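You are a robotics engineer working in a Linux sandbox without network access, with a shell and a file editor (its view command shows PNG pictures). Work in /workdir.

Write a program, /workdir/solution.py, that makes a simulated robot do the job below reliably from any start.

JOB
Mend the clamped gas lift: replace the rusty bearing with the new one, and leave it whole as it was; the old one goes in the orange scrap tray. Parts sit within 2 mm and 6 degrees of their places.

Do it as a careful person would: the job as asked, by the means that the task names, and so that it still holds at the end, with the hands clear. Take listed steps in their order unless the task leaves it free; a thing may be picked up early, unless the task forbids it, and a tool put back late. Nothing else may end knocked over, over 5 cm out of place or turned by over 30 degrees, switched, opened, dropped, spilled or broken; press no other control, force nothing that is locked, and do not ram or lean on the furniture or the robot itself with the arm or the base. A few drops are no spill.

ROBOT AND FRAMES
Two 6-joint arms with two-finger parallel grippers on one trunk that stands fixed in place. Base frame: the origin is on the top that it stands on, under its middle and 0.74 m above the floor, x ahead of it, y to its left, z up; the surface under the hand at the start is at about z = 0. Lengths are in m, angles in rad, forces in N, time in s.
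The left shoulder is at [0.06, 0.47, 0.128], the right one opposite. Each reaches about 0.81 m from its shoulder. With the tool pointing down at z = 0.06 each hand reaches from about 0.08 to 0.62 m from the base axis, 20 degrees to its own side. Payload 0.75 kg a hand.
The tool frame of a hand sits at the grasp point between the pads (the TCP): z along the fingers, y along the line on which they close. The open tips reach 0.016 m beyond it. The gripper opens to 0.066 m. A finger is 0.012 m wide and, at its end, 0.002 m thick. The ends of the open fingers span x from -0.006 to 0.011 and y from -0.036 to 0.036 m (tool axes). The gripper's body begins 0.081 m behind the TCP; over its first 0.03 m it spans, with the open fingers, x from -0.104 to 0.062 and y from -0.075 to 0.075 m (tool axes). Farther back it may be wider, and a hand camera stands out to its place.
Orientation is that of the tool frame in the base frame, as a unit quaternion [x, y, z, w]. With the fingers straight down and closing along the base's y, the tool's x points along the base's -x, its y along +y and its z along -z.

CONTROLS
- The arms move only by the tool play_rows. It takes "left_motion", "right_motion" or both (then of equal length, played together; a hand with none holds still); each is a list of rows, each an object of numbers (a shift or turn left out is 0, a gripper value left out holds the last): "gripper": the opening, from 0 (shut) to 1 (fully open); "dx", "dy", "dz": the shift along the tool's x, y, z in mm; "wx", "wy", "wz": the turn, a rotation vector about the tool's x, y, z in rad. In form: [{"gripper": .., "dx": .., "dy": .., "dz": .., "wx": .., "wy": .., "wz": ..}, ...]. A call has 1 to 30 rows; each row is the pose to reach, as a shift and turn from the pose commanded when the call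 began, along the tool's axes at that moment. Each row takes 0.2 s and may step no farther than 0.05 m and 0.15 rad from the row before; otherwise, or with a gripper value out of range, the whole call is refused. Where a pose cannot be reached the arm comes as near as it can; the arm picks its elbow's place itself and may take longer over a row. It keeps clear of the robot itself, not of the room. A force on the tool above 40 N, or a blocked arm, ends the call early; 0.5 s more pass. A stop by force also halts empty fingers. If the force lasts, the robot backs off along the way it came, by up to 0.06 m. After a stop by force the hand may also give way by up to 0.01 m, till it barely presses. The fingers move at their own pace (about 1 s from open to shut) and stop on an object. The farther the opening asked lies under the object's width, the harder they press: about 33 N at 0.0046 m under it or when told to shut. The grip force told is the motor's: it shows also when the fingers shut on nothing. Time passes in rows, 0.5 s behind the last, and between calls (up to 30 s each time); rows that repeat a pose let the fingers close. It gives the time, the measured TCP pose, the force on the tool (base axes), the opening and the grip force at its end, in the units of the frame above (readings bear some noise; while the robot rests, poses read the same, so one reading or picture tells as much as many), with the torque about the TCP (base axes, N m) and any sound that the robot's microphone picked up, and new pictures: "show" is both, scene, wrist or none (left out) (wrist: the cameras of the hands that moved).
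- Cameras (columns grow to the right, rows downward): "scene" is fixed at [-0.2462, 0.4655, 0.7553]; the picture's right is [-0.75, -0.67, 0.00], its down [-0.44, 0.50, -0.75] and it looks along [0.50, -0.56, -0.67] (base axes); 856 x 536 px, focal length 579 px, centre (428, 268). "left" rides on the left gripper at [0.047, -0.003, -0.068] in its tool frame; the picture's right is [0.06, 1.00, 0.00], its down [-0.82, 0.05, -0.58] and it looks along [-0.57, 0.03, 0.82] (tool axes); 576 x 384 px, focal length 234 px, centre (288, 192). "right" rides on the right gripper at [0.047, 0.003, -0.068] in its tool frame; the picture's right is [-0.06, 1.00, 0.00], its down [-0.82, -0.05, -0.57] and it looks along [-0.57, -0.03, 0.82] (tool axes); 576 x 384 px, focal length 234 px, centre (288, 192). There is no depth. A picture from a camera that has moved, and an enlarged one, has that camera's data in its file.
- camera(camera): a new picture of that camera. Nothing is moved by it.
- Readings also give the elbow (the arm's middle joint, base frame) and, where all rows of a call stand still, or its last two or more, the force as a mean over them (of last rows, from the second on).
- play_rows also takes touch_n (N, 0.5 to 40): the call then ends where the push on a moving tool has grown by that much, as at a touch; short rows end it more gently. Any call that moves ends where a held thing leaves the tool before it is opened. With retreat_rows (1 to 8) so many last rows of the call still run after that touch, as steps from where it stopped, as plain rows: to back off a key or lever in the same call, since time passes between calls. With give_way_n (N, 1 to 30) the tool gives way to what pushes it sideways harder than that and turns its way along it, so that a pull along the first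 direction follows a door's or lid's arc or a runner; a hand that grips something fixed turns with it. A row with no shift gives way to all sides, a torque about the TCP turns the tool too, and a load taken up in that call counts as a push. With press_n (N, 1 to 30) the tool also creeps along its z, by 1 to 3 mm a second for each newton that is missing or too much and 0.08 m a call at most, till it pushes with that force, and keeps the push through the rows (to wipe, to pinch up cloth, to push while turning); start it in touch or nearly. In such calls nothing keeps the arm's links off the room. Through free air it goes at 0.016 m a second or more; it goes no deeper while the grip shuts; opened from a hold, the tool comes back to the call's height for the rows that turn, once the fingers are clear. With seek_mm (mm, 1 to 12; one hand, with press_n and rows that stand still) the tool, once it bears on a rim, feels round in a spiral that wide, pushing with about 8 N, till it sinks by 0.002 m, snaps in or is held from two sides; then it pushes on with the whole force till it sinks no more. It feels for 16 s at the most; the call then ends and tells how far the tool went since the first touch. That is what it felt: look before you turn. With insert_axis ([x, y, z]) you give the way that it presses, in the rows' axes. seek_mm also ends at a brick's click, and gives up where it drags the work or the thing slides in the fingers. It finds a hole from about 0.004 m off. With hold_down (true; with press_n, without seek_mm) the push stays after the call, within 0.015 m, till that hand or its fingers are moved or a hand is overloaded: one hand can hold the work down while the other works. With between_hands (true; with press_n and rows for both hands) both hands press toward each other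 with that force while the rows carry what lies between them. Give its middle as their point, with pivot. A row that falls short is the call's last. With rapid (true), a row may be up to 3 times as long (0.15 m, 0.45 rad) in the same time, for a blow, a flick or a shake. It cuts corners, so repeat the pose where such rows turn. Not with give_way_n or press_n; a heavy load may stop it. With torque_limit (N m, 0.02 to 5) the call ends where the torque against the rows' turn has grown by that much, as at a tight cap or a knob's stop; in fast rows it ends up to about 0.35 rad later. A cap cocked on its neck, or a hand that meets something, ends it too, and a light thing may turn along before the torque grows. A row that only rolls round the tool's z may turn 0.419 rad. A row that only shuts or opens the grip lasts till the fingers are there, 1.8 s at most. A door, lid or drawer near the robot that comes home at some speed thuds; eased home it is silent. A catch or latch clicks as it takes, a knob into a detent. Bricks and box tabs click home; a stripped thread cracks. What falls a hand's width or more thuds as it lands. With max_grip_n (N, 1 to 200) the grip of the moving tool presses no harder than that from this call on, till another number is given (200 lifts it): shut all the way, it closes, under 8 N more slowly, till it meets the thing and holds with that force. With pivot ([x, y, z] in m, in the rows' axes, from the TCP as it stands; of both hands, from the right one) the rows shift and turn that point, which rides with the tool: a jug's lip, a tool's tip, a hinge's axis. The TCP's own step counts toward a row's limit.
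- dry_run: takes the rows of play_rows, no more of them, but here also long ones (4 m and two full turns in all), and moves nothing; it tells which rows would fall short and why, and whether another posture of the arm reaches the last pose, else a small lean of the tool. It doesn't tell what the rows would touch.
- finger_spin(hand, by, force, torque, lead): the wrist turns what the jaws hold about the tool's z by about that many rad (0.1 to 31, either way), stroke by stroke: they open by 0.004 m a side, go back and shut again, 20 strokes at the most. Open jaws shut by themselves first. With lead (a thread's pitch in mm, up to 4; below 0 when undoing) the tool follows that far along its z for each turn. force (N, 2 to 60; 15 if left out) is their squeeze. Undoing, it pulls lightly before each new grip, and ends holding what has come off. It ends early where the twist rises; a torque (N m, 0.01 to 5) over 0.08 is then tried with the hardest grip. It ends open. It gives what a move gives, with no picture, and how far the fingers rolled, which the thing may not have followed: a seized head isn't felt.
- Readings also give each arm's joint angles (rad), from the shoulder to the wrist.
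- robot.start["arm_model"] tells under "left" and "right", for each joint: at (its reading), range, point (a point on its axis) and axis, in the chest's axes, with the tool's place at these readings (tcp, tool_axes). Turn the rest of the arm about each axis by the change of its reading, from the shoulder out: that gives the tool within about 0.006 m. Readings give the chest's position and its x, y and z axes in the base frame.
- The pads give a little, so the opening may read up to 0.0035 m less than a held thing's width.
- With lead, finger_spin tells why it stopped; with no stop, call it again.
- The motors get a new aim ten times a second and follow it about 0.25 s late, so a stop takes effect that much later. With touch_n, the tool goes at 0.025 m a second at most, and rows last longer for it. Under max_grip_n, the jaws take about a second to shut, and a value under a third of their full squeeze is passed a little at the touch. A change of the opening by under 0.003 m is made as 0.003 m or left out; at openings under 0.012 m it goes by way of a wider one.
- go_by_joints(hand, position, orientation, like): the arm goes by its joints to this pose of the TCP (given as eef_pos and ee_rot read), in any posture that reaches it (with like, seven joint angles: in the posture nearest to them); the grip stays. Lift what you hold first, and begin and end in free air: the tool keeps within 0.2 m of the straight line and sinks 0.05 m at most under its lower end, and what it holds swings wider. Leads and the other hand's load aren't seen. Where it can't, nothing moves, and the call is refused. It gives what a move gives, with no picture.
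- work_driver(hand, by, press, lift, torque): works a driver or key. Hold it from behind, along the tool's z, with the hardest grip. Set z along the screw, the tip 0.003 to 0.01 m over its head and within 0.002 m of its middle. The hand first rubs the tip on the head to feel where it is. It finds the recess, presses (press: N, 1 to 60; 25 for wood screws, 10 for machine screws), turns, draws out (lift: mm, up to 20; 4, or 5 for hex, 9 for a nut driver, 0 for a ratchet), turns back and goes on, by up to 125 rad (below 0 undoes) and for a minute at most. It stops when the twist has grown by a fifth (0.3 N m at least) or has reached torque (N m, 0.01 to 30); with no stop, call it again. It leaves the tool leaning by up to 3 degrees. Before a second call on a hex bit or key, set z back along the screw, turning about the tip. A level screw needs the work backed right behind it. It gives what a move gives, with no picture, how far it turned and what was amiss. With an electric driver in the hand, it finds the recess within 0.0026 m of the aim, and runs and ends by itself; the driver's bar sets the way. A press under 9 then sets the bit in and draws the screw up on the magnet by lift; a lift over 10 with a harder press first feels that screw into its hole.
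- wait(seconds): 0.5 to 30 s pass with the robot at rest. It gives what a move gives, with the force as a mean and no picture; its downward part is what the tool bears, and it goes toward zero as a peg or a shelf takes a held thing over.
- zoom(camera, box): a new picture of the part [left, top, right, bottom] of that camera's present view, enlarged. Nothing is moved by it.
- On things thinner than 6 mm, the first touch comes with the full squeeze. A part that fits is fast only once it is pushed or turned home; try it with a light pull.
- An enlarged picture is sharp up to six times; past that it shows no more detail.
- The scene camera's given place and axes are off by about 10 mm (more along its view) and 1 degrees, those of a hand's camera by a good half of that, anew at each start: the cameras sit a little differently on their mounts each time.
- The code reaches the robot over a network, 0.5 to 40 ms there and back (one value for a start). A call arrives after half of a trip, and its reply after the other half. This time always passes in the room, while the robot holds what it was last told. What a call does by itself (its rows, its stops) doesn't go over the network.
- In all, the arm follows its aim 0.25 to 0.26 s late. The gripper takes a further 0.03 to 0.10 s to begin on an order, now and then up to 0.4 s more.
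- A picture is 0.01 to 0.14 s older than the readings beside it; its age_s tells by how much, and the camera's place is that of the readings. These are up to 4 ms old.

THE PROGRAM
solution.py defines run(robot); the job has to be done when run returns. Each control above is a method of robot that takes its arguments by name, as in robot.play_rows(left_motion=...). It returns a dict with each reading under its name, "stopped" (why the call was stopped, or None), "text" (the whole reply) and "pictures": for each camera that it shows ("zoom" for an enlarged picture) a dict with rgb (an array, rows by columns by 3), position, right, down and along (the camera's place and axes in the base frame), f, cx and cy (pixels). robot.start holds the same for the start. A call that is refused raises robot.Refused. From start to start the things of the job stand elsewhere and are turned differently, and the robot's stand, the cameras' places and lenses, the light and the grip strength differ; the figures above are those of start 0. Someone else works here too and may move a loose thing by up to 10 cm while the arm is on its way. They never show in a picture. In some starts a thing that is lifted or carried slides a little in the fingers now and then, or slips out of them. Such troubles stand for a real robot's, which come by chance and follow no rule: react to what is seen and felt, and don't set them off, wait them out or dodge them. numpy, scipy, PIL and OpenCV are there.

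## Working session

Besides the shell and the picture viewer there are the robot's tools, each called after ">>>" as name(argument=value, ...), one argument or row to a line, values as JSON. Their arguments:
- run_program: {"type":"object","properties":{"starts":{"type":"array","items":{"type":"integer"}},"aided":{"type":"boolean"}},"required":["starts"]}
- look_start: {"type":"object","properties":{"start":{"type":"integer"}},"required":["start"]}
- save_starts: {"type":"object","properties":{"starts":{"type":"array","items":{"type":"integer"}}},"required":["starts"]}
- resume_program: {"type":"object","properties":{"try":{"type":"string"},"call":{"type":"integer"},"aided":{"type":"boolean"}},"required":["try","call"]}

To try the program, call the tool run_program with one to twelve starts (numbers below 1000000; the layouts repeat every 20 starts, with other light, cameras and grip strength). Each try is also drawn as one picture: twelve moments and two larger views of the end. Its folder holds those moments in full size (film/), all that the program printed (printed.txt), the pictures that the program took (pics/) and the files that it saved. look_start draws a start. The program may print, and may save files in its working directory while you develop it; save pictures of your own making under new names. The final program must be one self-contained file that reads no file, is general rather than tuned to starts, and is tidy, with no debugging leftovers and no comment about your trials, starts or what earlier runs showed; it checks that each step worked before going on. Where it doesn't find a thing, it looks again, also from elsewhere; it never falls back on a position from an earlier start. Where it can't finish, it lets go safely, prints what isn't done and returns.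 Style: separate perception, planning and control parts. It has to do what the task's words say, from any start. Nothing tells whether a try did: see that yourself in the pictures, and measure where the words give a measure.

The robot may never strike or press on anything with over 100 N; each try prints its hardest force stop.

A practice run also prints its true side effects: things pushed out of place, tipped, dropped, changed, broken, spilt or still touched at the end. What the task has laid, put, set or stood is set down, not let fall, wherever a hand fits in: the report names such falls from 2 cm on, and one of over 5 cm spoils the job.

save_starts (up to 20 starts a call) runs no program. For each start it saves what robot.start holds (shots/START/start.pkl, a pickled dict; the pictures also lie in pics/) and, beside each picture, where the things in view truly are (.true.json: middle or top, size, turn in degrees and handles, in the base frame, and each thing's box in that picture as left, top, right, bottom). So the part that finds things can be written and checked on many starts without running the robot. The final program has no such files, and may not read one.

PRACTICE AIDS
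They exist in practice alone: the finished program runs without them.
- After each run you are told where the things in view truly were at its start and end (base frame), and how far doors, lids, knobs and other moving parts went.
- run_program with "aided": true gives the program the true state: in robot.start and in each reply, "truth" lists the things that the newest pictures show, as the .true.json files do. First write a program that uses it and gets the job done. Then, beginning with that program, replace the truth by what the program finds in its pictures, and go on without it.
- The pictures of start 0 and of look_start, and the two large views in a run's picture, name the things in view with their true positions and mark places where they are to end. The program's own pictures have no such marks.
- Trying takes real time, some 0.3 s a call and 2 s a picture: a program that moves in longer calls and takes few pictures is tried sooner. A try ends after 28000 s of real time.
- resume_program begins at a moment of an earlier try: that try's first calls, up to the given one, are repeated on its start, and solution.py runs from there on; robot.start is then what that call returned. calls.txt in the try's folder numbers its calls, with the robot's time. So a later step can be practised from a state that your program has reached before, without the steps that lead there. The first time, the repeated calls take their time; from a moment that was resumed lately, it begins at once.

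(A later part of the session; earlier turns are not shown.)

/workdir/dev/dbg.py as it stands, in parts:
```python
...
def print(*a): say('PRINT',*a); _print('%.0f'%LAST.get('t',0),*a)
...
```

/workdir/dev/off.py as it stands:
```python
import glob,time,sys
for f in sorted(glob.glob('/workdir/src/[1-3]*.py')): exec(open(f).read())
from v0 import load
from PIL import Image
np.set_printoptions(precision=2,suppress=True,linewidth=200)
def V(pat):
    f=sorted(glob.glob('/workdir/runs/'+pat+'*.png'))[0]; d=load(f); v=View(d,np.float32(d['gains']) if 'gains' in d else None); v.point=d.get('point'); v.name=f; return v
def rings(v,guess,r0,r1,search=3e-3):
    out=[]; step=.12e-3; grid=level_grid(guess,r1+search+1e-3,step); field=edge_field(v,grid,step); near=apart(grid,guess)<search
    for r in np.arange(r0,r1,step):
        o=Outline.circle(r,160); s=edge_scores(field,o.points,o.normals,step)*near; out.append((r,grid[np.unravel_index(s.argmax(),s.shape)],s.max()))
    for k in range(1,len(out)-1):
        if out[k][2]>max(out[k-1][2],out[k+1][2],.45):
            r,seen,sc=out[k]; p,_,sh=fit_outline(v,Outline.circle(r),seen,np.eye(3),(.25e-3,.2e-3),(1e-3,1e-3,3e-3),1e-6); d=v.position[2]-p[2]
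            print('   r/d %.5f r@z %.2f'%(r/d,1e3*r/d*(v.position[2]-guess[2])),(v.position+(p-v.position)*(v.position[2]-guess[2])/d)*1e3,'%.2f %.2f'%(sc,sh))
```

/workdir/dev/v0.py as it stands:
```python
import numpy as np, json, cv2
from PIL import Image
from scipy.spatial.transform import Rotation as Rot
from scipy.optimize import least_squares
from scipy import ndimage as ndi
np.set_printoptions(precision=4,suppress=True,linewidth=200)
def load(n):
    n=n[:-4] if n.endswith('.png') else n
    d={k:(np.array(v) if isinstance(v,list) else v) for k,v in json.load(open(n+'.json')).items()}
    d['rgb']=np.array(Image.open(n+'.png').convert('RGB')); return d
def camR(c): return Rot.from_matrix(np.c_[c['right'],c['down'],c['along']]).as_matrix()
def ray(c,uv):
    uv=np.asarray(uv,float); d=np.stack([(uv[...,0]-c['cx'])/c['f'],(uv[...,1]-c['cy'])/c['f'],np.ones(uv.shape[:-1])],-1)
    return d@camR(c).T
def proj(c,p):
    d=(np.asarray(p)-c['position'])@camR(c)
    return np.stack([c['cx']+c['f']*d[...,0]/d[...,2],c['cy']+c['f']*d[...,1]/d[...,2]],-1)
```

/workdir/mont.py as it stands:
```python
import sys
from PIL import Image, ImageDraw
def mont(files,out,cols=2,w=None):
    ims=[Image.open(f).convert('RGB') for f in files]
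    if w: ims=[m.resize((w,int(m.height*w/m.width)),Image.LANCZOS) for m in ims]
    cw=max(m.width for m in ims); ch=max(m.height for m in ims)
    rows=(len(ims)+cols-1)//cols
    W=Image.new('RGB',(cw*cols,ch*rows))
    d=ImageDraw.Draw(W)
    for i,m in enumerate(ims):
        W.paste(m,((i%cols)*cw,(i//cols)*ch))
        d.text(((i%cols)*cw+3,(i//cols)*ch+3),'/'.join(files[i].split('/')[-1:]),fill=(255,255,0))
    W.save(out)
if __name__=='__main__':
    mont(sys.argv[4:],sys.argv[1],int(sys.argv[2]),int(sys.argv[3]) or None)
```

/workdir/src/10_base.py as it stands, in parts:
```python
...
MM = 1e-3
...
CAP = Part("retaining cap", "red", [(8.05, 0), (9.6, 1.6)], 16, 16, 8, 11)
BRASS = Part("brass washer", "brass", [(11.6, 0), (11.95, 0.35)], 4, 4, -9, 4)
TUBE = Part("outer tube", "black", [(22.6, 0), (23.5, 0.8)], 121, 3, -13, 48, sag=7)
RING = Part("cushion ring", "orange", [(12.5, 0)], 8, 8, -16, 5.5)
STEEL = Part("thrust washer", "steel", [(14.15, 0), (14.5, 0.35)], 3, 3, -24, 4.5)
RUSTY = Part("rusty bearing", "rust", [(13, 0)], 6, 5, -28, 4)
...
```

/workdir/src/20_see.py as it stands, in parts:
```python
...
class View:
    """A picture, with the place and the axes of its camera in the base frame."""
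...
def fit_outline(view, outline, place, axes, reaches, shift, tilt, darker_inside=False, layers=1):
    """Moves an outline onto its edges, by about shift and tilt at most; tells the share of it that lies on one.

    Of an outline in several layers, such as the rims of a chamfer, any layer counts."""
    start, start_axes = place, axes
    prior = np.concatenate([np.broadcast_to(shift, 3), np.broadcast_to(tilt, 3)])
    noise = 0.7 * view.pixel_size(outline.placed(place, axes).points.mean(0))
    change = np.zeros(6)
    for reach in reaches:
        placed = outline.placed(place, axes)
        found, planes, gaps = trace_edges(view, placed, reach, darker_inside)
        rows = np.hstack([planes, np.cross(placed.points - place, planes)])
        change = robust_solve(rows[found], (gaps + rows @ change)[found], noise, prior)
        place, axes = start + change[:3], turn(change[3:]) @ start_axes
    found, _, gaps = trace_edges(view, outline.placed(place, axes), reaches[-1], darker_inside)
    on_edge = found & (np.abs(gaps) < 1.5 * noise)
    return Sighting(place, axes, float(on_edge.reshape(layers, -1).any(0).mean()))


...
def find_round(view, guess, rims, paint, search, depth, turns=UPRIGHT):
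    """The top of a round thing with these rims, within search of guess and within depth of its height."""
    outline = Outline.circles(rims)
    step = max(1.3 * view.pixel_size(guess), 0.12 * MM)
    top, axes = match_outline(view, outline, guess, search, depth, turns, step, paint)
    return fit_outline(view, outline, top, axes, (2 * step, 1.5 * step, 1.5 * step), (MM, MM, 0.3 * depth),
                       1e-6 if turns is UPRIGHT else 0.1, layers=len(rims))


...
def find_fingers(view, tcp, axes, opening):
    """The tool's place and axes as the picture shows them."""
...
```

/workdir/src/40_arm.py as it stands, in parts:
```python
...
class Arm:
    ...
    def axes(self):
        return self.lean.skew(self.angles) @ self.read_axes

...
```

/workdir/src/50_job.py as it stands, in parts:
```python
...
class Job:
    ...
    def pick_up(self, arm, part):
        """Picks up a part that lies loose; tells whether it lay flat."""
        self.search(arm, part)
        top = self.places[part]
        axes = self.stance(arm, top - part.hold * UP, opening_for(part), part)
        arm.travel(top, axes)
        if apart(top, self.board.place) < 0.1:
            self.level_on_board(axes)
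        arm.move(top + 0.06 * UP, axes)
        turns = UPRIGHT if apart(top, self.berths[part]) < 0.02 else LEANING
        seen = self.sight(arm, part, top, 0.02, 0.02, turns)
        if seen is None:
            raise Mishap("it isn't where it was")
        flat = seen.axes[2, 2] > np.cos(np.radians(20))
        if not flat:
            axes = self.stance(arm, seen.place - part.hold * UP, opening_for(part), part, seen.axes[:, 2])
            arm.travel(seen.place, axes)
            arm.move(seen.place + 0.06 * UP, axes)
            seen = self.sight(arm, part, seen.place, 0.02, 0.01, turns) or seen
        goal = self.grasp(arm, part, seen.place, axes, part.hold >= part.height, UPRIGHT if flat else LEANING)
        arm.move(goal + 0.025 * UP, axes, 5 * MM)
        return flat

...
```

```bash
cd /workdir && sed -n '/PICK_UP right new/,/THREAD/p' runs/016_start3/log.txt | cut -c1-200 | grep -v paint_share | head -70; python3 mont.py m.png 4 400 runs/016_start3/{047,050,051,052}*.png
```

```text
 312.1 #203   PICK_UP right new bearing
 312.1 #203    SEARCH right new bearing
 315.6 #205     pic 46 at [ 276.1 -208.5  249.8]
 315.6 #205     spot_part  -> [[282.3, -202.6, 12.0]]
 315.6 #206     pic 47 at [ 276.1 -208.5  249.8]
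 315.6 #206     find_round [ 282.3 -202.6   12. ] 0.005 0.020 -> <[ 280.9 -203.4   18.8] tilt 29.8 sh 0.98>
 315.6 #207    stance right [ 281.  -203.2    8. ] 0.035 new bearing -> az10
 324.3 #210    LEVEL_ON_BOARD az10
 326.7 #212     pic 48 at [ 275.8 -208.6   86. ]
 326.7 #212     find_rectangle  -> <[ 268.3 -195.5    6.1] tilt 1.3 sh 0.84>
 326.7 #212     level [-1.496  0.755  0.   ] -> [-2.695  1.208  0.   ]
 328.0 #214     pic 49 at [ 267.3 -195.9   86. ]
 328.0 #214     find_rectangle  -> <[ 266.7 -197.1    5.6] tilt 0.4 sh 0.82>
 328.0 #214     level [-2.749  1.083  0.   ] -> [-2.664  1.472  0.   ]
 328.0 #214    level_on_board  -> True
 329.3 #216    pic 50 at [ 280.  -203.2   71.1]
 329.3 #216    find_round [ 281.  -203.2   12. ] 0.020 0.020 -> <[ 273.9 -193.8   20.6] tilt 21.3 sh 0.81>
 329.3 #217    stance right [ 273.9 -193.8   16.6] 0.035 new bearing [-362.5   33.3  931.4] -> az-3
 338.7 #220    pic 51 at [ 272.5 -193.1   79.8]
 338.7 #220    find_round [ 273.9 -193.8   20.6] 0.020 0.010 -> <[ 274.8 -192.8   19.2] tilt 18.0 sh 0.86>
 338.7 #220    GRASP right new bearing [ 274.8 -192.8   19.2] az-3 False
 342.5 #221     settle 1 [[2.2 0.2 -45.6] [-0.0 -0.3 -0.2]] bias [ 0.3 -0.2 -0.2]
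 342.5 #222     pic 52 at [ 274.2 -192.5   34. ]
 342.5 #222     find_round [ 274.8 -192.8   19.2] 0.006 0.008 -> <[ 274.5 -192.2   16.4] tilt 17.5 sh 0.76>
 351.2 #226     settle 4 [[-0.7 0.3 -21.6] [0.1 1.1 0.8] [-0.5 -0.8 -0.0] [-0.5 -0.8 -0.0] [-0.5 -0.3 0.2]] bias [-0.  -0.2  0.1]
 352.3 #227           T new bearing [0.287, -0.205, 0.015] tilt 30
 352.3 #227     grip 24.5 32.7 at [ 274.2 -191.7   12.4]
 352.3 #227    grasp  -> [ 273.5 -192.2   12.4]
 354.3 #228          T new bearing [0.287, -0.204, 0.039] tilt 30
 354.3 #228   pick_up  -> False
 354.3 #228   LAY_ASIDE right new bearing
 354.3 #229    stance right [ 459.9 -404.9    5.5] 0.035 new bearing -> az29
 358.2 #230          T new bearing [0.251, -0.239, 0.245] tilt 29
 362.6 #231          T new bearing [0.247, -0.235, 0.247] tilt 29
 366.4 #232          T new bearing [0.463, -0.405, 0.247] tilt 29
 366.4 #232    SET_DOWN right [ 459.9 -404.9   -0.5] az29
 369.3 #233           T new bearing [0.463, -0.402, 0.014] tilt 29
 369.3 #233     settle 1 [[0.3 0.5 -235.9] [0.5 0.5 0.0]] bias [ 0.2 -0.1  0.1]
 370.8 #234           T new bearing [0.464, -0.402, 0.01] tilt 29
 372.5 #235           T new bearing [0.465, -0.401, 0.009] tilt 24
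 374.4 #236           T new bearing [0.466, -0.401, 0.006] tilt 11
 376.5 #237           T new bearing [0.466, -0.402, 0.004] tilt 0
 376.5 #237     sink False off [ 3.7 -0.2 25.7] at [ 463.6 -405.1    2.2] F [-2.4, 0.7, 3.4]
 380.9 #241     pic 53 at [ 463.  -405.3   33.3]
 380.9 #241     find_round [ 463.6 -405.1    6.2] 0.008 0.010 -> <[ 461.4 -404.9    6.8] tilt 0.0 sh 1.00>
 380.9 #241   PICK_UP right new bearing
 380.9 #241    SEARCH right new bearing
 383.7 #243           T thrust washer [0.472, -0.529, 0.002] tilt 0
 383.7 #243     pic 54 at [ 459.8 -404.8  245. ]
 383.7 #243     spot_part  -> [[461.4, -400.6, 6.8]]
 383.7 #244     pic 55 at [ 459.9 -404.8  245. ]
 383.7 #244     find_round [ 461.4 -400.6    6.8] 0.005 0.020 -> <[ 460.9 -401.7    8.4] tilt 0.5 sh 1.00>
 383.7 #245    stance right [ 460.9 -401.7    2.8] 0.035 new bearing -> az30
 388.5 #248    pic 56 at [ 459.4 -401.3   66.9]
 388.5 #248    find_round [ 460.9 -401.7    6.8] 0.020 0.020 -> <[ 461.3 -404.6    6.9] tilt 0.0 sh 1.00>
 388.5 #248    GRASP right new bearing [ 461.3 -404.6    6.9] az30 False
 389.9 #249     settle 1 [[1.9 -3.3 -45.0] [-0.2 0.9 -0.8]] bias [ 0.1  0.2 -0.1]
 389.9 #250     pic 57 at [ 460.8 -405.7   22.1]
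 389.9 #250     find_round [ 461.3 -404.6    6.9] 0.006 0.008 -> <[ 461.3 -405.5    6.2] tilt 0.0 sh 1.00>
 394.4 #253     settle 3 [[-0.3 -0.2 -19.9] [-1.5 -1.0 -0.7] [-0.7 -0.7 -0.4] [0.5 -0.2 0.7]] bias [-0.5 -0.4 -0.3]
 395.6 #254           T new bearing [0.466, -0.401, 0.004] tilt 0
 395.6 #254     grip 23.8 32.9 at [ 459.8 -406.6    1.2]
 395.6 #254    grasp  -> [ 460.4 -405.9    2.2]
 397.7 #255          T new bearing [0.465, -0.4, 0.026] tilt 0
 397.7 #255   pick_up  -> True
 397.7 #255   THREAD right new bearing
```

View /workdir/m.png

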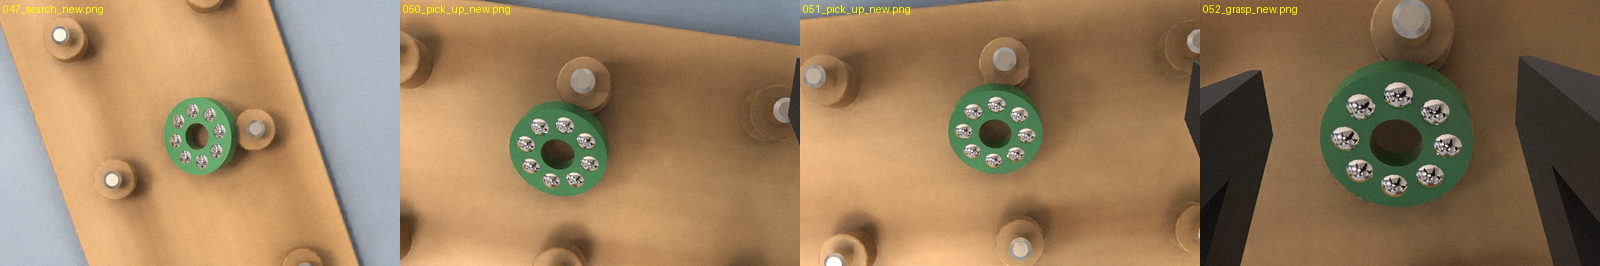

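```bash
cd /workdir && cat > dev/ed.py <<'E'
def sub(f,a,b,n=1):
    s=open(f).read(); assert s.count(a)>=1,(f,a); open(f,'w').write(s.replace(a,b) if n==0 else s.replace(a,b,n))
def between(f,a,b,new):
    s=open(f).read(); i=s.index(a); j=s.index(b,i) if b else len(s); open(f,'w').write(s[:i]+new+s[j:])
B,S,P,A,J=['/workdir/src/'+n for n in '10_base.py 20_see.py 30_plan.py 40_arm.py 50_job.py'.split()]
D='/workdir/dev/dbg.py'
E
cd dev; python3 - <<'E'
from ed import *
sub(B,"[(11.6, 0), (11.95, 0.35)]","[(11.8, 0)]")
sub(B,"[(22.6, 0), (23.5, 0.8)]","[(23.5, 0.8)]")
sub(B,"[(14.15, 0), (14.5, 0.35)]","[(14.4, 0)]")
sub(S,"np.abs(gaps) < 1.5 * noise)","np.abs(gaps) < 1.5 * noise + 0.1 * MM)")
sub(S,"0.12 * MM)","0.16 * MM)")
sub(J,"np.cos(np.radians(20))","np.cos(np.radians(10))")
E
python3 b2.py 015 016; cd ..; ./mk.sh
```

```text
015_start0 020_take_off_brass brass guess z 214.3 old [253.6  38.8 213.8] 0.0 0.96 new [253.57  38.84 214.93] 0 0.73 1.00
015_start0 022_grasp_outer outer guess z 184.0 old [254.6  40.2 187.7] 0.0 0.67 new [254.43  40.52 185.84] 0 1.00 1.00
015_start0 029_take_off_thrust thrust guess z 212.1 old [254.2  41.3 212.4] 0.0 1.0 new [254.13  41.27 210.4 ] 0 0.82 1.00
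015_start0 030_set_down thrust guess z 1.3 old [ 466.3 -536.6   -0.6] 0.0 1.0 new [ 466.46 -536.72   -1.53] 0 0.78 1.00
015_start2 024_set_down outer guess z 118.3 old [ 553.7 -470.5  120.8] 0.0 0.72 new [ 553.93 -470.74  119.09] 0 1.00 1.00
015_start2 029_take_off_thrust thrust guess z 213.0 old [249.2 -49.8 213.8] 0.0 1.0 new [249.1  -49.91 212.22] 0 0.85 1.00
015_start2 048_thread_new new guess z 173.0 old [248.8 -50.7 174.6] 0.0 1.0 new [249.14 -50.45 179.69] 0 0.91 0.66
015_start2 050_search_thrust thrust guess z 1.0 old [ 466.6 -541.4   24. ] 19.3 0.99 new [ 465.6  -541.26    2.68] 2 0.95 1.00
015_start2 051_pick_up_thrust thrust guess z 24.0 old [ 464.6 -542.3   10.9] 16.9 0.95 new [ 464.55 -542.27    9.16] 15 0.92 1.00
015_start3 018_grasp_brass brass guess z 196.8 old [294.3   4.3 199.9] 0.0 0.86 new [294.24   4.34 198.46] 0 1.00 1.00
015_start3 023_set_down outer guess z 123.0 old [ 550.8 -468.3  127. ] 0.0 1.0 new [ 550.9  -468.12  123.21] 0 1.00 1.00
015_start3 028_take_off_thrust thrust guess z 219.6 old [293.9   5.6 219.2] 0.0 0.97 new [293.78   5.74 217.4 ] 0 0.77 1.00
015_start3 056_search_thrust thrust guess z 3.8 old [ 466.9 -531.7   28.4] 17.0 1.0 new [ 466.85 -531.69   25.31] 15 0.99 1.00
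015_start4 020_take_off_brass brass guess z 218.4 old [299.2 -51.5 219.6] 0.0 0.64 new [299.04 -51.61 218.58] 0 0.62 1.00
015_start4 024_set_down outer guess z 118.8 old [ 550.  -471.6  121.2] 0.0 0.71 new [ 550.34 -471.9   119.36] 0 1.00 1.00
015_start4 029_take_off_thrust thrust guess z 214.9 old [298.9 -50.5 215.5] 0.0 0.98 new [298.87 -50.51 214.  ] 0 0.77 1.00
015_start4 030_set_down thrust guess z 1.3 old [ 466.8 -537.     1.1] 0.0 1.0 new [ 466.85 -536.96   -1.01] 0 0.78 1.00
015_start9 018_grasp_brass brass guess z 196.9 old [ 249.7 -104.3  200.2] 0.0 0.86 new [ 249.7  -104.31  198.63] 0 0.89 1.00
015_start9 020_set_down brass guess z 3.1 old [ 409.9 -525.5    2.8] 0.0 1.0 new [ 409.89 -525.41    4.01] 0 1.00 1.00
015_start9 023_set_down outer guess z 118.8 old [ 551.  -468.6  121.2] 0.0 0.73 new [ 551.34 -468.47  119.39] 0 1.00 1.00
015_start9 028_take_off_thrust thrust guess z 219.3 old [ 250.1 -103.9  219.3] 0.0 1.0 new [ 250.2  -103.93  217.61] 0 0.82 1.00
015_start9 029_set_down thrust guess z 1.9 old [ 464.4 -534.2    1.1] 0.0 1.0 new [ 464.38 -534.32   -1.22] 0 0.75 1.00
016_start0 019_grasp_brass brass guess z 188.1 old [254.6  40.1 191.5] 0.0 0.86 new [254.55  39.99 189.72] 0 0.93 1.00
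016_start0 021_set_down brass guess z 2.8 old [ 408.8 -526.6    4.4] 0.0 1.0 new [ 408.68 -526.6     2.54] 0 1.00 1.00
016_start0 029_take_off_thrust thrust guess z 212.8 old [253.6  39.2 211.9] 0.0 0.97 new [253.6   39.2  209.86] 0 0.83 1.00
016_start0 030_set_down thrust guess z 1.3 old [ 462.4 -536.5   -0.5] 0.0 1.0 new [ 462.63 -536.59   -1.61] 0 0.74 1.00
016_start1 021_set_down brass guess z 4.4 old [ 411.4 -524.     4.9] 0.0 1.0 new [ 411.3  -524.1     5.99] 0 1.00 1.00
016_start1 028_grasp_thrust thrust guess z 182.5 old [ 297.9 -102.9  184.1] 0.0 1.0 new [ 297.89 -102.74  182.03] 0 0.74 1.00
016_start1 029_take_off_thrust thrust guess z 220.7 old [ 296.7 -102.2  221.2] 0.0 1.0 new [ 296.65 -102.03  219.64] 0 0.64 1.00
016_start1 053_thread_new new guess z 178.5 old [ 297.6 -103.   184.8] 0.0 0.96 new [ 297.16 -102.39  180.29] 0 0.94 0.62
016_start2 024_set_down outer guess z 119.6 old [ 551.8 -472.   120.7] 0.0 0.71 new [ 551.96 -472.25  119.01] 0 1.00 1.00
016_start2 026_take_off_cushion cushion guess z 218.9 old [249.5 -49.  219.2] 0.0 0.68 new [249.75 -49.07 220.13] 0 0.86 1.00
016_start3 020_set_down brass guess z 4.1 old [ 410.2 -523.9    5.4] 0.0 1.0 new [ 410.15 -523.96    6.62] 0 1.00 1.00
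016_start3 026_set_down cushion guess z 5.3 old [ 410.4 -412.4    6.4] 0.0 0.78 new [ 410.32 -412.7     8.  ] 0 0.84 1.00
016_start3 028_take_off_thrust thrust guess z 219.3 old [294.2   6.6 219.5] 0.0 1.0 new [294.12   6.74 217.76] 0 0.71 1.00
016_start3 037_grasp_rusty rusty guess z 176.0 old [296.9   0.4 180.6] 0.0 0.68 new [296.32  -0.55 176.55] 0 0.94 0.83
016_start3 047_search_new new guess z 12.0 old [ 280.9 -203.4   18.8] 29.8 0.98 new [ 282.24 -203.95   24.26] 20 0.86 0.67
retaining 30 [1. 1.]
brass 29 [0.62 0.99]
outer 27 [0.76 0.63]
cushion 27 [0.71 0.95]
thrust 33 [0.64 1.  ]
rusty 27 [0.71 0.8 ]
new 63 [0.73 0.59]
```

>>> run_program(
  starts=[0,1,2,3],
  aided=true,
)

```text
start 0: the program ran to its end; ended at 456 s after 290 calls; force stops 0; side effects: none; picture: runs/017_start0/film.png
truly, at the start (base frame, m): new bearing middle [0.23, -0.131, 0.01], turned -106.0 degrees; outer tube middle [0.25, 0.05, 0.133], turned -90.0 degrees; brass washer middle [0.25, 0.05, 0.196], turned -90.0 degrees; retaining cap middle [0.25, 0.05, 0.207], turned -90.0 degrees; orange scrap tray top [0.119, 0.151, 0.004], turned -100.0 degrees; leaflet middle [0.475, -0.024, 0.133], turned -74.0 degrees; orange scrap tray middle [0.119, 0.151, 0.014], turned -100.0 degrees
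truly, at the end (base frame, m): rubber bumper middle [0.25, 0.05, 0.135], turned -90.0 degrees; thrust washer middle [0.25, 0.05, 0.171], turned -88.0 degrees; new bearing middle [0.25, 0.05, 0.176], turned -104.0 degrees; thrust washer middle [0.25, 0.05, 0.204], turned 115.0 degrees; cushion ring middle [0.408, -0.416, 0.004], turned -145.0 degrees; outer tube middle [0.555, -0.471, 0.061], turned -159.0 degrees; brass washer middle [0.408, -0.53, 0.002], turned -169.0 degrees; retaining cap middle [0.414, -0.473, 0.008], turned -160.0 degrees; rusty bearing middle [0.118, 0.14, 0.008], turned -104.0 degrees; orange scrap tray top [0.123, 0.146, 0.004], turned -100.0 degrees; leaflet middle [0.475, -0.024, 0.133], turned -74.0 degrees; orange scrap tray middle [0.123, 0.146, 0.014], turned -100.0 degrees
389 A mishap with the thrust washer: stopped in row 11 (right hand): the held thing left the tool; the commanded pose is now the measured one
456 EXC   File "solution.py", line 1149, in w
    try: r=fn(*a,**k)
           ~~^^^^^^^^
  File "solution.py", line 1080, in thread
    raise Failure(f"the {part.name} doesn't sit in its place")
<run_path>.Failure: the thrust washer doesn't sit in its place

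456 END cpu 25

start 1: the program ran to its end; ended at 173 s after 120 calls; force stops 1, the hardest at 58 N; side effects: none; picture: runs/017_start1/film.png
truly, at the start (base frame, m): new bearing middle [0.284, -0.262, 0.01], turned -87.0 degrees; outer tube middle [0.3, -0.1, 0.133], turned -90.0 degrees; brass washer middle [0.3, -0.1, 0.196], turned -90.0 degrees; retaining cap middle [0.3, -0.1, 0.207], turned -90.0 degrees; orange scrap tray top [0.225, 0.099, 0.004], turned -59.0 degrees; leaflet middle [0.552, -0.043, 0.133], turned -72.0 degrees
truly, at the end (base frame, m): new bearing middle [0.284, -0.262, 0.01], turned -87.0 degrees; outer tube middle [0.3, -0.1, 0.133], turned -90.0 degrees; brass washer middle [0.288, -0.281, 0.017], turned -134.0 degrees; retaining cap middle [0.415, -0.462, 0.008], turned -157.0 degrees; orange scrap tray top [0.225, 0.099, 0.004], turned -59.0 degrees; leaflet middle [0.552, -0.043, 0.133], turned -72.0 degrees
104 A mishap with the brass washer: stopped in row 13 (right hand): the held thing left the tool; the commanded pose is now the measured one
112 A mishap with the brass washer: it isn't where it was
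146 A mishap with the brass washer: stopped in row 4 (right hand): the force on the tool passed its limit at 58 N (the readings are from after the stop); the commanded pose is now the measured one
157 A mishap with the brass washer: it isn't where it was
173 A mishap with the brass washer: it isn't where it was
173 EXC  ^^^^^^^^^^^^^^^^
  File "solution.py", line 1149, in w
    try: r=fn(*a,**k)
           ~~^^^^^^^^
  File "solution.py", line 1101, in bring
    raise Failure(f"the {part.name} can't be handled")
<run_path>.Failure: the brass washer can't be handled

173 END cpu 38

start 2: the program ran to its end; ended at 219 s after 136 calls; force stops 0; side effects: none; picture: runs/017_start2/film.png
truly, at the start (base frame, m): new bearing middle [0.205, -0.21, 0.022], turned -90.0 degrees; outer tube middle [0.25, -0.05, 0.133], turned -90.0 degrees; brass washer middle [0.25, -0.05, 0.196], turned -90.0 degrees; retaining cap middle [0.25, -0.05, 0.207], turned -90.0 degrees; orange scrap tray top [0.203, 0.181, 0.004], turned -62.0 degrees; orange scrap tray middle [0.203, 0.181, 0.014], turned -62.0 degrees
truly, at the end (base frame, m): rubber bumper middle [0.25, -0.05, 0.135], turned -90.0 degrees; thrust washer middle [0.25, -0.05, 0.171], turned -91.0 degrees; new bearing middle [0.205, -0.21, 0.022], turned -90.0 degrees; thrust washer middle [0.25, -0.05, 0.204], turned -82.0 degrees; cushion ring middle [0.414, -0.417, 0.004], turned -144.0 degrees; rusty bearing middle [0.25, -0.05, 0.176], turned -91.0 degrees; orange scrap tray top [0.203, 0.181, 0.004], turned -62.0 degrees; leaflet middle [0.477, -0.002, 0.133], turned -98.0 degrees; orange scrap tray middle [0.203, 0.181, 0.014], turned -62.0 degrees
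206 A mishap with the thrust washer: it isn't where it was
209 A mishap with the thrust washer: it isn't where it was
213 A mishap with the thrust washer: it isn't where it was
216 A mishap with the thrust washer: it isn't where it was
219 A mishap with the thrust washer: it isn't where it was
219 EXC  ^^^^^^^^^^^^^^^
  File "solution.py", line 1149, in w
    try: r=fn(*a,**k)
           ~~^^^^^^^^
  File "solution.py", line 1101, in bring
    raise Failure(f"the {part.name} can't be handled")
<run_path>.Failure: the thrust washer can't be handled

219 END cpu 6

start 3: the program ran to its end; ended at 402 s after 244 calls; force stops 0; side effects: none; picture: runs/017_start3/film.png
truly, at the start (base frame, m): new bearing middle [0.287, -0.206, 0.015], turned -99.0 degrees; outer tube middle [0.3, 0.0, 0.133], turned -90.0 degrees; brass washer middle [0.3, 0.0, 0.196], turned -90.0 degrees; retaining cap middle [0.3, 0.0, 0.207], turned -90.0 degrees; orange scrap tray top [0.316, 0.17, 0.004], turned -65.0 degrees; orange scrap tray middle [0.316, 0.17, 0.014], turned -65.0 degrees
truly, at the end (base frame, m): rubber bumper middle [0.3, 0.0, 0.135], turned -90.0 degrees; thrust washer middle [0.3, 0.0, 0.171], turned -88.0 degrees; new bearing middle [0.3, 0.0, 0.176], turned -19.0 degrees; outer tube middle [0.556, -0.466, 0.061], turned -152.0 degrees; rusty bearing middle [0.319, 0.168, 0.008], turned -69.0 degrees; orange scrap tray top [0.315, 0.167, 0.004], turned -65.0 degrees; orange scrap tray middle [0.315, 0.167, 0.014], turned -65.0 degrees; leaflet middle [0.562, -0.053, 0.133], turned -91.0 degrees
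402 EXC  
  File "solution.py", line 1149, in w
    try: r=fn(*a,**k)
           ~~^^^^^^^^
  File "solution.py", line 1080, in thread
    raise Failure(f"the {part.name} doesn't sit in its place")
<run_path>.Failure: the new bearing doesn't sit in its place

402 END cpu 26
```

```bash
cd /workdir && sed -n '/TAKE_OFF right cushion/,/PRINT/p' runs/017_start2/log.txt | cut -c1-200 | grep -v paint_share | head -50; echo; sed -n '/PICK_UP right thrust/,/Traceback/p' runs/017_start0/log.txt | cut -c1-220 | grep -v paint_share | head -100
```

```text
 158.3 #97   TAKE_OFF right cushion ring
 165.8 #99    GRASP right cushion ring [249.5 -50.7 185. ] az86 False
 167.2 #100     settle 1 [[-1.1 -0.6 -46.5] [-0.1 -0.7 2.3]] bias [ 0.5 -0.2 -1.7]
 167.2 #101           T thrust washer [0.25, -0.05, 0.171] tilt 1
 167.2 #101     pic 25 at [249.8 -51.  197.8]
 167.2 #101     find_round [249.5 -50.7 185. ] 0.006 0.008 -> <[248.5 -51.5 186.7] tilt 0.0 sh 0.95>
 173.8 #106     settle 5 [[-1.3 -1.4 -16.6] [-0.6 -0.2 1.6] [-0.5 0.1 1.6] [-0.7 -0.4 0.7] [-0.8 0.1 0.9] [-0.5 -0.6 0.5]] bias [-0.6 -0.6  0.2]
 174.9 #107           T thrust washer [0.25, -0.05, 0.171] tilt 2
 174.9 #107           T thrust washer [0.25, -0.05, 0.181] tilt 2
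 174.9 #107     grip 23.2 33.0 at [248.2 -52.2 180.6]
 174.9 #107    grasp  -> [248.5 -52.5 181.2]
 177.6 #108          T thrust washer [0.249, -0.049, 0.211] tilt 16
 177.6 #108          T cushion ring [0.25, -0.049, 0.22] tilt 1
 177.6 #109          T thrust washer [0.249, -0.049, 0.211] tilt 17
 177.6 #109          T rusty bearing [0.25, -0.05, 0.176] tilt 2
 177.6 #109    pic 26 at [249.  -52.2 213.2]
 177.6 #109    find_round [248.6 -51.2 218.7] 0.005 0.005 -> <[248.7 -50.5 217.9] tilt 0.0 sh 0.82>
 177.6 #109    check_grip right -> [ 3.7 -0.4 -3.2]
 177.6 #109   LAY_ASIDE right cushion ring
 177.6 #110          T thrust washer [0.25, -0.05, 0.204] tilt 21
 177.6 #110    stance right [ 405.1 -415.     4.4] 0.034 cushion ring -> az29
 182.9 #111          T cushion ring [0.409, -0.413, 0.253] tilt 1
 182.9 #111    SET_DOWN right [ 405.1 -415.    -3.6] az29
 185.8 #112           T cushion ring [0.413, -0.417, 0.016] tilt 1
 185.8 #112     settle 1 [[1.2 -0.2 -237.3] [-1.3 0.2 -0.8]] bias [-1.1 -0.5 -0. ]
 187.4 #113           T cushion ring [0.411, -0.417, 0.011] tilt 1
 188.9 #114           T cushion ring [0.411, -0.417, 0.008] tilt 1
 190.5 #115           T cushion ring [0.411, -0.417, 0.004] tilt 1
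 192.0 #116           T cushion ring [0.413, -0.417, 0.004] tilt 0
 194.2 #117           T cushion ring [0.414, -0.417, 0.004] tilt 0
 194.2 #117     sink False off [ 3.3  0.3 24.9] at [ 408.4 -414.7   -1.2] F [-10.8, -2.3, 13.7]
 198.2 #121     pic 27 at [ 407.8 -416.1   32.2]
 198.2 #121     find_round [ 408.4 -414.7    4.3] 0.008 0.010 -> <[ 409.3 -416.1    5.4] tilt 0.0 sh 0.99>
 198.2 #121  BRING right thrust washer
 198.2 #121   TAKE_OFF right thrust washer
 204.5 #122    GRASP right thrust washer [249.5 -50.7 177. ] az86 False
 206.1 #123     settle 1 [[0.3 1.2 -58.7] [0.9 0.8 0.8]] bias [-0.7 -0.2  0.2]
 206.1 #124     pic 28 at [248.8 -52.5 191.3]
 206.1 #124     find_round [249.5 -50.7 177. ] 0.006 0.008 -> <[249.8 -50.9 186.5] tilt 0.0 sh 0.30>
 206.1 #124   PRINT A mishap with the thrust washer: it isn't where it was

 348.8 #218   PICK_UP right thrust washer
 348.8 #218    SEARCH right thrust washer
 356.2 #221           T thrust washer [0.464, -0.541, 0.002] tilt 0
 356.2 #221     pic 52 at [ 464.4 -538.7  249.7]
 356.2 #221     spot_part  -> [[465.7, -535.9, -1.7], [438.1, -414.8, -1.7], [550.0, -476.1, -1.7], [252.6, -759.8, -1.7]]
 356.2 #222     pic 53 at [ 464.4 -538.7  249.7]
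 356.2 #222     find_round [ 465.7 -535.9   -1.7] 0.005 0.020 -> <[ 466.5 -536.9   19.6] tilt 18.1 sh 0.93>
 356.2 #223    stance right [ 466.4 -536.8   -6.2] 0.038 thrust washer -> az11
 361.4 #226    pic 54 at [ 467.9 -537.    59.2]
 361.4 #226    find_round [ 466.4 -536.8   -1.7] 0.020 0.020 -> <[ 464.  -537.3   -0.8] tilt 0.0 sh 0.93>
 361.4 #226    GRASP right thrust washer [ 464.  -537.3   -0.8] az11 True
 364.0 #228     settle 2 [[-3.8 -0.3 -45.0] [-2.6 1.0 -1.2] [-0.4 -0.0 0.1]] bias [-0.9 -0.1 -0.7]
 364.0 #229     pic 55 at [ 464.6 -538.    14.1]
 364.0 #229     find_round [ 464.  -537.3   -0.8] 0.006 0.008 -> <[ 464.7 -537.6   -1.3] tilt 0.0 sh 0.89>
 374.4 #235     sink False off [ 3.1 -0.9 14.6] at [ 466.8 -538.6   -1.7] F [-10.2, 0.6, 13.5]
 380.2 #240     settle 5 [[-3.1 0.9 2.5] [-0.8 1.1 2.0] [1.6 0.5 1.2] [-2.0 -0.8 -2.0] [-0.8 -0.2 -0.9] [-0.0 -0.8 -0.2]] bias [-1.   0.2  0.1]
 382.9 #242           T thrust washer [0.464, -0.539, 0.002] tilt 0
 382.9 #242     grip 27.8 33.0 at [ 463.2 -535.1   -2. ]
 382.9 #242    grasp  -> [ 463.7 -537.7   -1.7]
 385.0 #243          T thrust washer [0.465, -0.541, 0.026] tilt 0
 385.0 #243   pick_up  -> True
 385.0 #243   THREAD right thrust washer
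 388.2 #244    !! play_rows {'stopped': 'stopped in row 11 (right hand): the held thing left the tool; the commanded pose is now the measured one', 'heard': 'thud'}
 388.2 #244          T thrust washer [0.521, -0.561, 0.002] tilt 0
 389.0 #245   PRINT A mishap with the thrust washer: stopped in row 11 (right hand): the held thing left the tool; the commanded pose is now the measured one
 389.0 #245   PICK_UP right thrust washer
 389.0 #245    SEARCH right thrust washer
 390.3 #247     pic 56 at [ 408.1 -528.   249.2]
 390.3 #247     spot_part  -> [[520.0, -558.5, 3.2], [547.2, -475.5, 3.2], [381.1, -406.0, 3.2], [501.9, -608.4, 3.2]]
 390.3 #248     pic 57 at [ 408.1 -528.   249.2]
 390.3 #248     find_round [ 520.  -558.5    3.2] 0.005 0.020 -> <[ 517.5 -557.8   14.8] tilt 3.5 sh 0.82>
 390.3 #249    stance right [ 521.  -558.8   -1.3] 0.038 thrust washer -> az19
 396.1 #252    pic 58 at [ 519.7 -558.2   63.5]
 396.1 #252    find_round [ 521.  -558.8    3.2] 0.020 0.020 -> <[ 521.8 -558.2    0.4] tilt 3.2 sh 0.93>
 396.1 #252    GRASP right thrust washer [ 521.8 -558.2    0.4] az19 True
 403.1 #253     settle 1 [[2.1 0.0 -48.1] [0.3 0.8 -1.3]] bias [-0.9  0.4 -0.3]
 403.1 #254     pic 59 at [ 521.3 -559.7   17. ]
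 403.1 #254     find_round [ 521.8 -558.2    0.4] 0.006 0.008 -> <[ 521.7 -558.6   -0.4] tilt 0.0 sh 0.88>
 413.1 #260     sink False off [ 1.6 -0.7 13.8] at [ 522.3 -559.7   -1.6] F [-4.2, 0.3, 7.0]
 416.6 #263     settle 3 [[-1.6 0.7 2.5] [-1.3 -0.6 1.0] [0.6 -0.0 1.9] [0.3 0.4 0.9]] bias [-1.   0.4  1.2]
 419.1 #265           T thrust washer [0.521, -0.56, 0.002] tilt 1
 419.1 #265     grip 25.7 33.0 at [ 520.5 -557.    -1.4]
 419.1 #265    grasp  -> [ 520.8 -559.    -1.6]
 421.0 #266          T thrust washer [0.522, -0.561, 0.027] tilt 0
 421.0 #266   pick_up  -> True
 421.0 #266   THREAD right thrust washer
 427.6 #267          T thrust washer [0.182, -0.128, 0.258] tilt 1
 430.1 #268          T thrust washer [0.25, 0.051, 0.262] tilt 1
 430.1 #269          T thrust washer [0.25, 0.05, 0.171] tilt 2
 430.1 #269    pic 60 at [254.1  40.6 253. ]
 430.1 #269    find_round [253.9  41.  257.2] 0.005 0.005 -> <[254.1  41.8 252.8] tilt 0.0 sh 0.69>
 430.1 #269    check_grip right -> [ 1.  -0.   0.8]
 431.8 #270          T thrust washer [0.25, 0.052, 0.215] tilt 0
 431.8 #270    settle 1 [[-0.1 -0.2 -45.0] [0.1 -0.6 1.6]] bias [-0.9  0.2  1.8]
 433.1 #271          T thrust washer [0.25, 0.052, 0.211] tilt 0
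 434.3 #272          T thrust washer [0.25, 0.05, 0.171] tilt 2
 434.3 #272          T thrust washer [0.25, 0.051, 0.211] tilt 0
 435.4 #273          T thrust washer [0.25, 0.052, 0.211] tilt 0
 436.6 #274          T thrust washer [0.25, 0.05, 0.171] tilt 2
 436.6 #274          T thrust washer [0.25, 0.051, 0.211] tilt 0
 436.6 #274    settle 4 [[0.1 -0.6 -3.4] [-0.5 -0.7 1.2] [-0.2 -0.3 1.2] [-0.3 -0.5 0.8] [-0.1 -0.2 0.7]] bias [-1.4 -0.5  3.1]
 436.6 #275    pic 61 at [254.1  40.  202.2]
 436.6 #275    find_round [254.1  40.6 206.8] 0.005 0.005 -> <[254.1  41.5 203.5] tilt 0.0 sh 0.67>
 436.6 #275    check_grip right -> [ 1.9 -0.  -0.4]
 438.9 #276          T thrust washer [0.25, 0.05, 0.206] tilt 1
 438.9 #276    sink False off [ 0.1 -0.3 27.6] at [254.   39.8 197.2] F [1.4, 1.5, 1.7]
 440.2 #277          T thrust washer [0.25, 0.05, 0.171] tilt 2
 440.2 #277          T thrust washer [0.248, 0.049, 0.215] tilt 1
 442.9 #279          T thrust washer [0.249, 0.049, 0.212] tilt 1
 444.0 #280          T thrust washer [0.25, 0.05, 0.171] tilt 2
 444.0 #280          T thrust washer [0.249, 0.05, 0.212] tilt 1
 445.2 #281          T thrust washer [0.249, 0.05, 0.213] tilt 1
 446.3 #282          T thrust washer [0.25, 0.05, 0.171] tilt 2
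 446.3 #282          T thrust washer [0.249, 0.05, 0.21] tilt 1
 447.5 #283          T thrust washer [0.249, 0.05, 0.211] tilt 1
 447.5 #283    settle 7 [[-0.1 0.3 4.4] [1.4 1.3 -4.8] [1.5 1.4 -4.2] [0.6 1.1 -1.2] [0.8 0.4 -1.7] [0.9 0.5 -2.5] [0.8 0.5 0.0] [0.5 0.3 -1.1]] bias [ 0.4  1.  -1.9]
 447.5 #284          T thrust washer [0.25, 0.05, 0.171] tilt 2
 447.5 #284    pic 62 at [253.5  39.3 202.6]
 447.5 #284    find_round [253.4  39.8 207.1] 0.005 0.005 -> <[253.5  40.5 202.4] tilt 0.0 sh 0.75>
 447.5 #284    check_grip right -> [ 1.  -0.1  0.8]
 449.8 #285          T thrust washer [0.25, 0.052, 0.206] tilt 5
 452.3 #286          T thrust washer [0.25, 0.051, 0.205] tilt 14
 452.3 #286    sink False off [ 0.5  1.  24.5] at [254.5  41.4 195.5] F [-2.5, -8.1, 5.7]
 453.4 #287          T thrust washer [0.25, 0.05, 0.171] tilt 2
 453.4 #287          T thrust washer [0.25, 0.05, 0.204] tilt 24
 456.1 #290    pic 63 at [254.6  41.7 211.6]
 456.1 #290    find_round [253.9  41.6 172.9] 0.003 0.008 -> <[252.1  40.4 179.5] tilt 0.0 sh 0.59>
 456.1 #290  Traceback (most recent call last):
```

```bash
cd /workdir/dev && cat > b3.py <<'E'
from off import *
import pickle
R={'left':[],'right':[]}
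for i in range(20):
    st=pickle.load(open(f'/workdir/shots/{i}/start.pkl','rb'))
    for side in R:
        v=View(st['pictures'][side]); tcp=np.array(st[side+'_eef_pos']); ax=Rotation.from_quat(st[side+'_ee_rot']).as_matrix()
        s=find_fingers(v,tcp,ax,st[side+'_grip_width'])
        if s.share>.6: R[side].append([*(ax.T@(s.place-tcp)*1e3),*(v.axes.T@(s.place-tcp)*1e3),s.share,st[side+'_grip_width']*1e3])
for k,r in R.items(): r=np.array(r); print(k,len(r),r.mean(0),r.std(0))
E
python3 b3.py; cd ..; for r in 015 016 017; do for f in runs/${r}_start*/log.txt; do sed -n '/TAKE_OFF right thrust/,/find_round.*0.008 0.010/p' $f | grep -E "check_grip|T thrust washer \[0.[45]|sink" | tail -6 | cut -c13-110 | tr -s ' ' | tr '\n' '|' | sed 's/T thrust washer//g'; grep -m1 -A1 "TAKE_OFF right thrust" $f >/dev/null; sed -n '/TAKE_OFF right thrust/,/LAY_ASIDE/p' $f | grep check_grip | cut -c13- | tr -s ' '; done; done
```

```text
left 20 [ 2.09 -1.02 -2.21 -0.89 -0.49 -3.04  0.99 65.98] [5.81 3.01 5.82 3.12 3.28 7.5  0.01 0.08]
right 20 [ 4.4   1.12 -1.63  0.86 -2.71 -3.9   1.   65.98] [4.36 3.   5.99 3.02 3.9  6.29 0.01 0.08]
  [0.462, -0.539, 0.009] tilt 1|  [0.461, -0.539, 0.004] tilt 1|  [0.463, -0.539, 0.004] tilt 1|  [0.466, -0.54, 0.004] tilt 2| sink False off [ 5.5 -0.8 29.6] at [ 465.3 -535.8 -1.7] F [-1.2, 0.2, 4.2]|  [0.467, -0.54, 0.002] tilt 0| check_grip right -> [ 3.9 0. -2.9]
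  [0.466, -0.539, 0.01] tilt 2|  [0.466, -0.539, 0.006] tilt 2|  [0.467, -0.539, 0.005] tilt 2|  [0.469, -0.54, 0.005] tilt 3| sink False off [ 3.7 -0.3 27.4] at [ 463.8 -535.3 -1.3] F [-2.3, 1.6, 5.4]|  [0.469, -0.54, 0.002] tilt 0| check_grip right -> [ 3.9 -0.2 -4.2]
  [0.468, -0.529, 0.01] tilt 1|  [0.466, -0.528, 0.005] tilt 1|  [0.47, -0.529, 0.004] tilt 2|  [0.471, -0.529, 0.004] tilt 2| sink False off [ 3.2 -0.7 26. ] at [ 463.1 -535.6 0.9] F [-0.6, -0.1, 5.2]|  [0.472, -0.528, 0.002] tilt 0| check_grip right -> [ 4.2 -0.1 -3.2]
  [0.463, -0.538, 0.006] tilt 2|  [0.464, -0.538, 0.004] tilt 2|  [0.466, -0.538, 0.004] tilt 3|  [0.469, -0.539, 0.004] tilt 3| sink False off [ 5.7 -0.7 25.7] at [ 465.7 -535.7 -1.7] F [-3.3, -0.1, 11.4]|  [0.47, -0.539, 0.002] tilt 0| check_grip right -> [ 3.4 -0.1 -3.6]
  [0.464, -0.533, 0.01] tilt 2|  [0.463, -0.533, 0.004] tilt 2|  [0.464, -0.533, 0.004] tilt 1|  [0.467, -0.533, 0.004] tilt 1| sink False off [ 4.2 1. 25.6] at [ 464.1 -534. -1.1] F [-6.6, 0.0, 10.3]|  [0.467, -0.533, 0.002] tilt 0| check_grip right -> [ 3.5 -0. -3.6]
  [0.461, -0.539, 0.011] tilt 2|  [0.46, -0.539, 0.006] tilt 2|  [0.461, -0.539, 0.003] tilt 1|  [0.463, -0.54, 0.003] tilt 2| sink False off [ 2.2 -0.8 29.9] at [ 462. -535.8 -1.7] F [-2.7, 1.7, 5.3]|  [0.463, -0.54, 0.002] tilt 0| check_grip right -> [ 3. 0. -2.3]
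  [0.462, -0.528, 0.008] tilt 1|  [0.464, -0.527, 0.005] tilt 1|  [0.464, -0.527, 0.004] tilt 1|  [0.467, -0.528, 0.004] tilt 1| sink False off [ 4.6 -1.5 24.3] at [ 464.5 -536.5 0.4] F [-5.0, 0.6, 9.1]|  [0.467, -0.528, 0.002] tilt 0| check_grip right -> [ 3.5 -0.1 -4.1]
  [0.468, -0.541, 0.009] tilt 2|  [0.466, -0.54, 0.004] tilt 2|  [0.468, -0.54, 0.004] tilt 1|  [0.47, -0.54, 0.004] tilt 1| sink False off [ 3.3 -0.7 27.3] at [ 463.4 -535.7 -1.5] F [-4.4, 2.0, 7.7]|  [0.47, -0.541, 0.002] tilt 0| check_grip right -> [ 3.9 -0.1 -2.6]
  [0.468, -0.528, 0.01] tilt 2|  [0.467, -0.529, 0.006] tilt 2|  [0.469, -0.529, 0.004] tilt 2|  [0.472, -0.529, 0.005] tilt 2| sink False off [ 3.8 -0.8 26.2] at [ 463.7 -535.7 1.2] F [-2.5, 0.2, 4.8]|  [0.472, -0.529, 0.002] tilt 0| check_grip right -> [ 4.9 -0.1 -3.1]
  [0.462, -0.54, 0.012] tilt 1|  [0.461, -0.54, 0.008] tilt 1|  [0.462, -0.539, 0.006] tilt 2|  [0.464, -0.54, 0.006] tilt 2| sink False off [ 4.2 -1.1 29.7] at [ 464. -536.1 -1.6] F [-3.4, 1.7, 5.8]|  [0.464, -0.541, 0.002] tilt 0| check_grip right -> [ 2.9 -0. -3.1]
  [0.466, -0.528, 0.01] tilt 1|  [0.468, -0.528, 0.007] tilt 1|  [0.469, -0.528, 0.005] tilt 1|  [0.47, -0.529, 0.005] tilt 2| sink False off [ 2.8 -0.3 26.4] at [ 462.7 -535.2 1.3] F [-0.7, 0.0, 2.2]|  [0.47, -0.529, 0.002] tilt 0| check_grip right -> [ 3.5 -0.2 -2. ]
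```

```bash
cd /workdir && sed -n '/TAKE_OFF right brass/,/passed its limit/p' runs/017_start1/log.txt | cut -c1-220 | grep -v paint_share | tail -56; sed -n '/THREAD right new/,/Traceback/p' runs/017_start3/log.txt | grep -E "find_round|pic" | tail -2| cut -c1-200
```

```text
  68.5 #51   TAKE_OFF right brass washer
  74.6 #52    GRASP right brass washer [ 295.6 -103.   197.5] az77 True
  76.0 #53     settle 1 [[-1.0 1.2 -37.0] [-0.9 -0.3 -1.4]] bias [ 0.3 -0.3  0.1]
  76.0 #54     pic 19 at [ 295.7 -102.5  213.4]
  76.0 #54     find_round [ 295.6 -103.   197.5] 0.006 0.008 -> <[ 297.8 -103.   199.2] tilt 0.0 sh 0.98>
  84.3 #59           T outer tube [0.3, -0.1, 0.133] tilt 1
  84.3 #59           T brass washer [0.3, -0.1, 0.196] tilt 1
  86.2 #60     sink False off [ 0.8  1.6 12.7] at [ 298.3 -102.4  195.9] F [-0.9, 1.1, 3.9]
  94.3 #67     settle 7 [[-0.8 -1.6 2.5] [0.7 1.0 1.5] [-0.8 -1.1 -2.5] [-0.6 -1.1 -2.4] [-0.9 0.1 -0.9] [1.5 0.8 2.1] [0.3 0.6 1.7] [0.1 0.6 1.5]] bias [0.1 0.2 0.3]
  96.8 #69     grip 20.8 33.2 at [ 298.3 -104.3  195.8]
  96.8 #69    grasp  -> [ 297.5 -104.   195.9]
  99.0 #70          T brass washer [0.3, -0.1, 0.216] tilt 1
  99.0 #71    pic 20 at [ 297.2 -103.6  216.4]
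  99.0 #71    find_round [ 297.7 -103.3  220.8] 0.005 0.005 -> <[ 297.6 -102.5  219.9] tilt 0.0 sh 0.73>
  99.0 #71    check_grip right -> [ 2.7  0.2 -2.4]
  99.0 #71   LAY_ASIDE right brass washer
  99.0 #72    stance right [ 404.9 -525.     4.9] 0.033 brass washer -> az11
 102.8 #73    !! play_rows {'stopped': 'stopped in row 13 (right hand): the held thing left the tool; the commanded pose is now the measured one', 'heard': 'thud'}
 102.8 #73          T brass washer [0.288, -0.281, 0.017] tilt 90
 103.5 #74   PRINT A mishap with the brass washer: stopped in row 13 (right hand): the held thing left the tool; the commanded pose is now the measured one
 103.5 #74   PICK_UP right brass washer
 103.5 #74    SEARCH right brass washer
 104.9 #76     pic 21 at [ 324.2 -327.5  250.8]
 104.9 #76     spot_part  -> [[284.6, -279.5, 10.9], [302.8, -363.1, 10.9], [304.2, -308.8, 10.9], [254.0, -357.6, 10.9]]
 104.9 #77     pic 22 at [ 324.2 -327.5  250.8]
 104.9 #77     find_round [ 284.6 -279.5   10.9] 0.005 0.020 -> <[ 286.1 -279.3   10.1] tilt 38.4 sh 0.55>
 104.9 #78    stance right [ 286.2 -279.4    6.9] 0.033 brass washer -> az70
 108.2 #79    LEVEL_ON_BOARD az70
 110.5 #81     pic 23 at [ 279.8 -311.9   87.3]
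 110.5 #81     find_rectangle  -> <[ 281.4 -311.7    7.8] tilt 0.5 sh 1.00>
 110.5 #81     level [-2.424 -0.55   0.   ] -> [-2.689 -0.202  0.   ]
 110.5 #81    level_on_board  -> True
 112.1 #83    pic 24 at [ 286.2 -278.6   71.4]
 112.1 #83    find_round [ 286.2 -279.4   10.9] 0.020 0.020 -> <[ 291.8 -261.8  -16. ] tilt 15.9 sh 0.42>
 112.1 #83   PRINT A mishap with the brass washer: it isn't where it was
 112.1 #83   PICK_UP right brass washer
 112.1 #83    SEARCH right brass washer
 120.9 #85     pic 25 at [ 285.9 -278.9  248.8]
 120.9 #85     spot_part  -> [[251.6, -362.5, 10.9], [302.8, -358.4, 10.9], [290.4, -237.8, 10.9], [302.8, -309.9, 10.9]]
 120.9 #86     pic 26 at [ 285.9 -279.   248.8]
 120.9 #86     find_round [ 251.6 -362.5   10.9] 0.005 0.020 -> <[ 247.3 -366.7  -14.8] tilt 26.7 sh 0.69>
 120.9 #91    stance right [ 250.4 -360.9    6.9] 0.033 brass washer -> az70
 124.4 #92    LEVEL_ON_BOARD az70
 126.8 #94     pic 27 at [ 279.9 -312.2   87.8]
 126.8 #94     find_rectangle  -> <[ 280.8 -312.2    8. ] tilt 0.1 sh 1.00>
 126.8 #94     level [-2.7   -0.173  0.   ] -> [-2.677 -0.235  0.   ]
 126.8 #94    level_on_board  -> True
 128.6 #96    pic 28 at [ 250.5 -360.9   71.1]
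 128.6 #96    find_round [ 250.4 -360.9   10.9] 0.020 0.020 -> <[ 260.1 -362.6  -13.2] tilt 32.3 sh 0.68>
 128.6 #97    stance right [ 260.1 -362.6  -17.2] 0.033 brass washer [-206.3 -492.4  845.6] -> az68
 140.1 #100    pic 29 at [ 260.8 -362.1   47.3]
 140.1 #100    find_round [ 260.1 -362.6  -13.2] 0.020 0.010 -> <[ 254.4 -358.8  -27.5] tilt 32.0 sh 0.77>
 140.1 #100    GRASP right brass washer [ 254.4 -358.8  -27.5] az68 True
 145.4 #101     !! play_rows {'stopped': 'stopped in row 4 (right hand): the force on the tool passed its limit at 58 N (the readings are from after the stop); the commanded pose is now the measured one'}
 402.1 #244    pic 57 at [293.3   3.1 220.9]
 402.1 #244    find_round [293.6   4.2 177.7] 0.003 0.008 -> <[293.8   3.7 184.8] tilt 0.0 sh 0.94>
```

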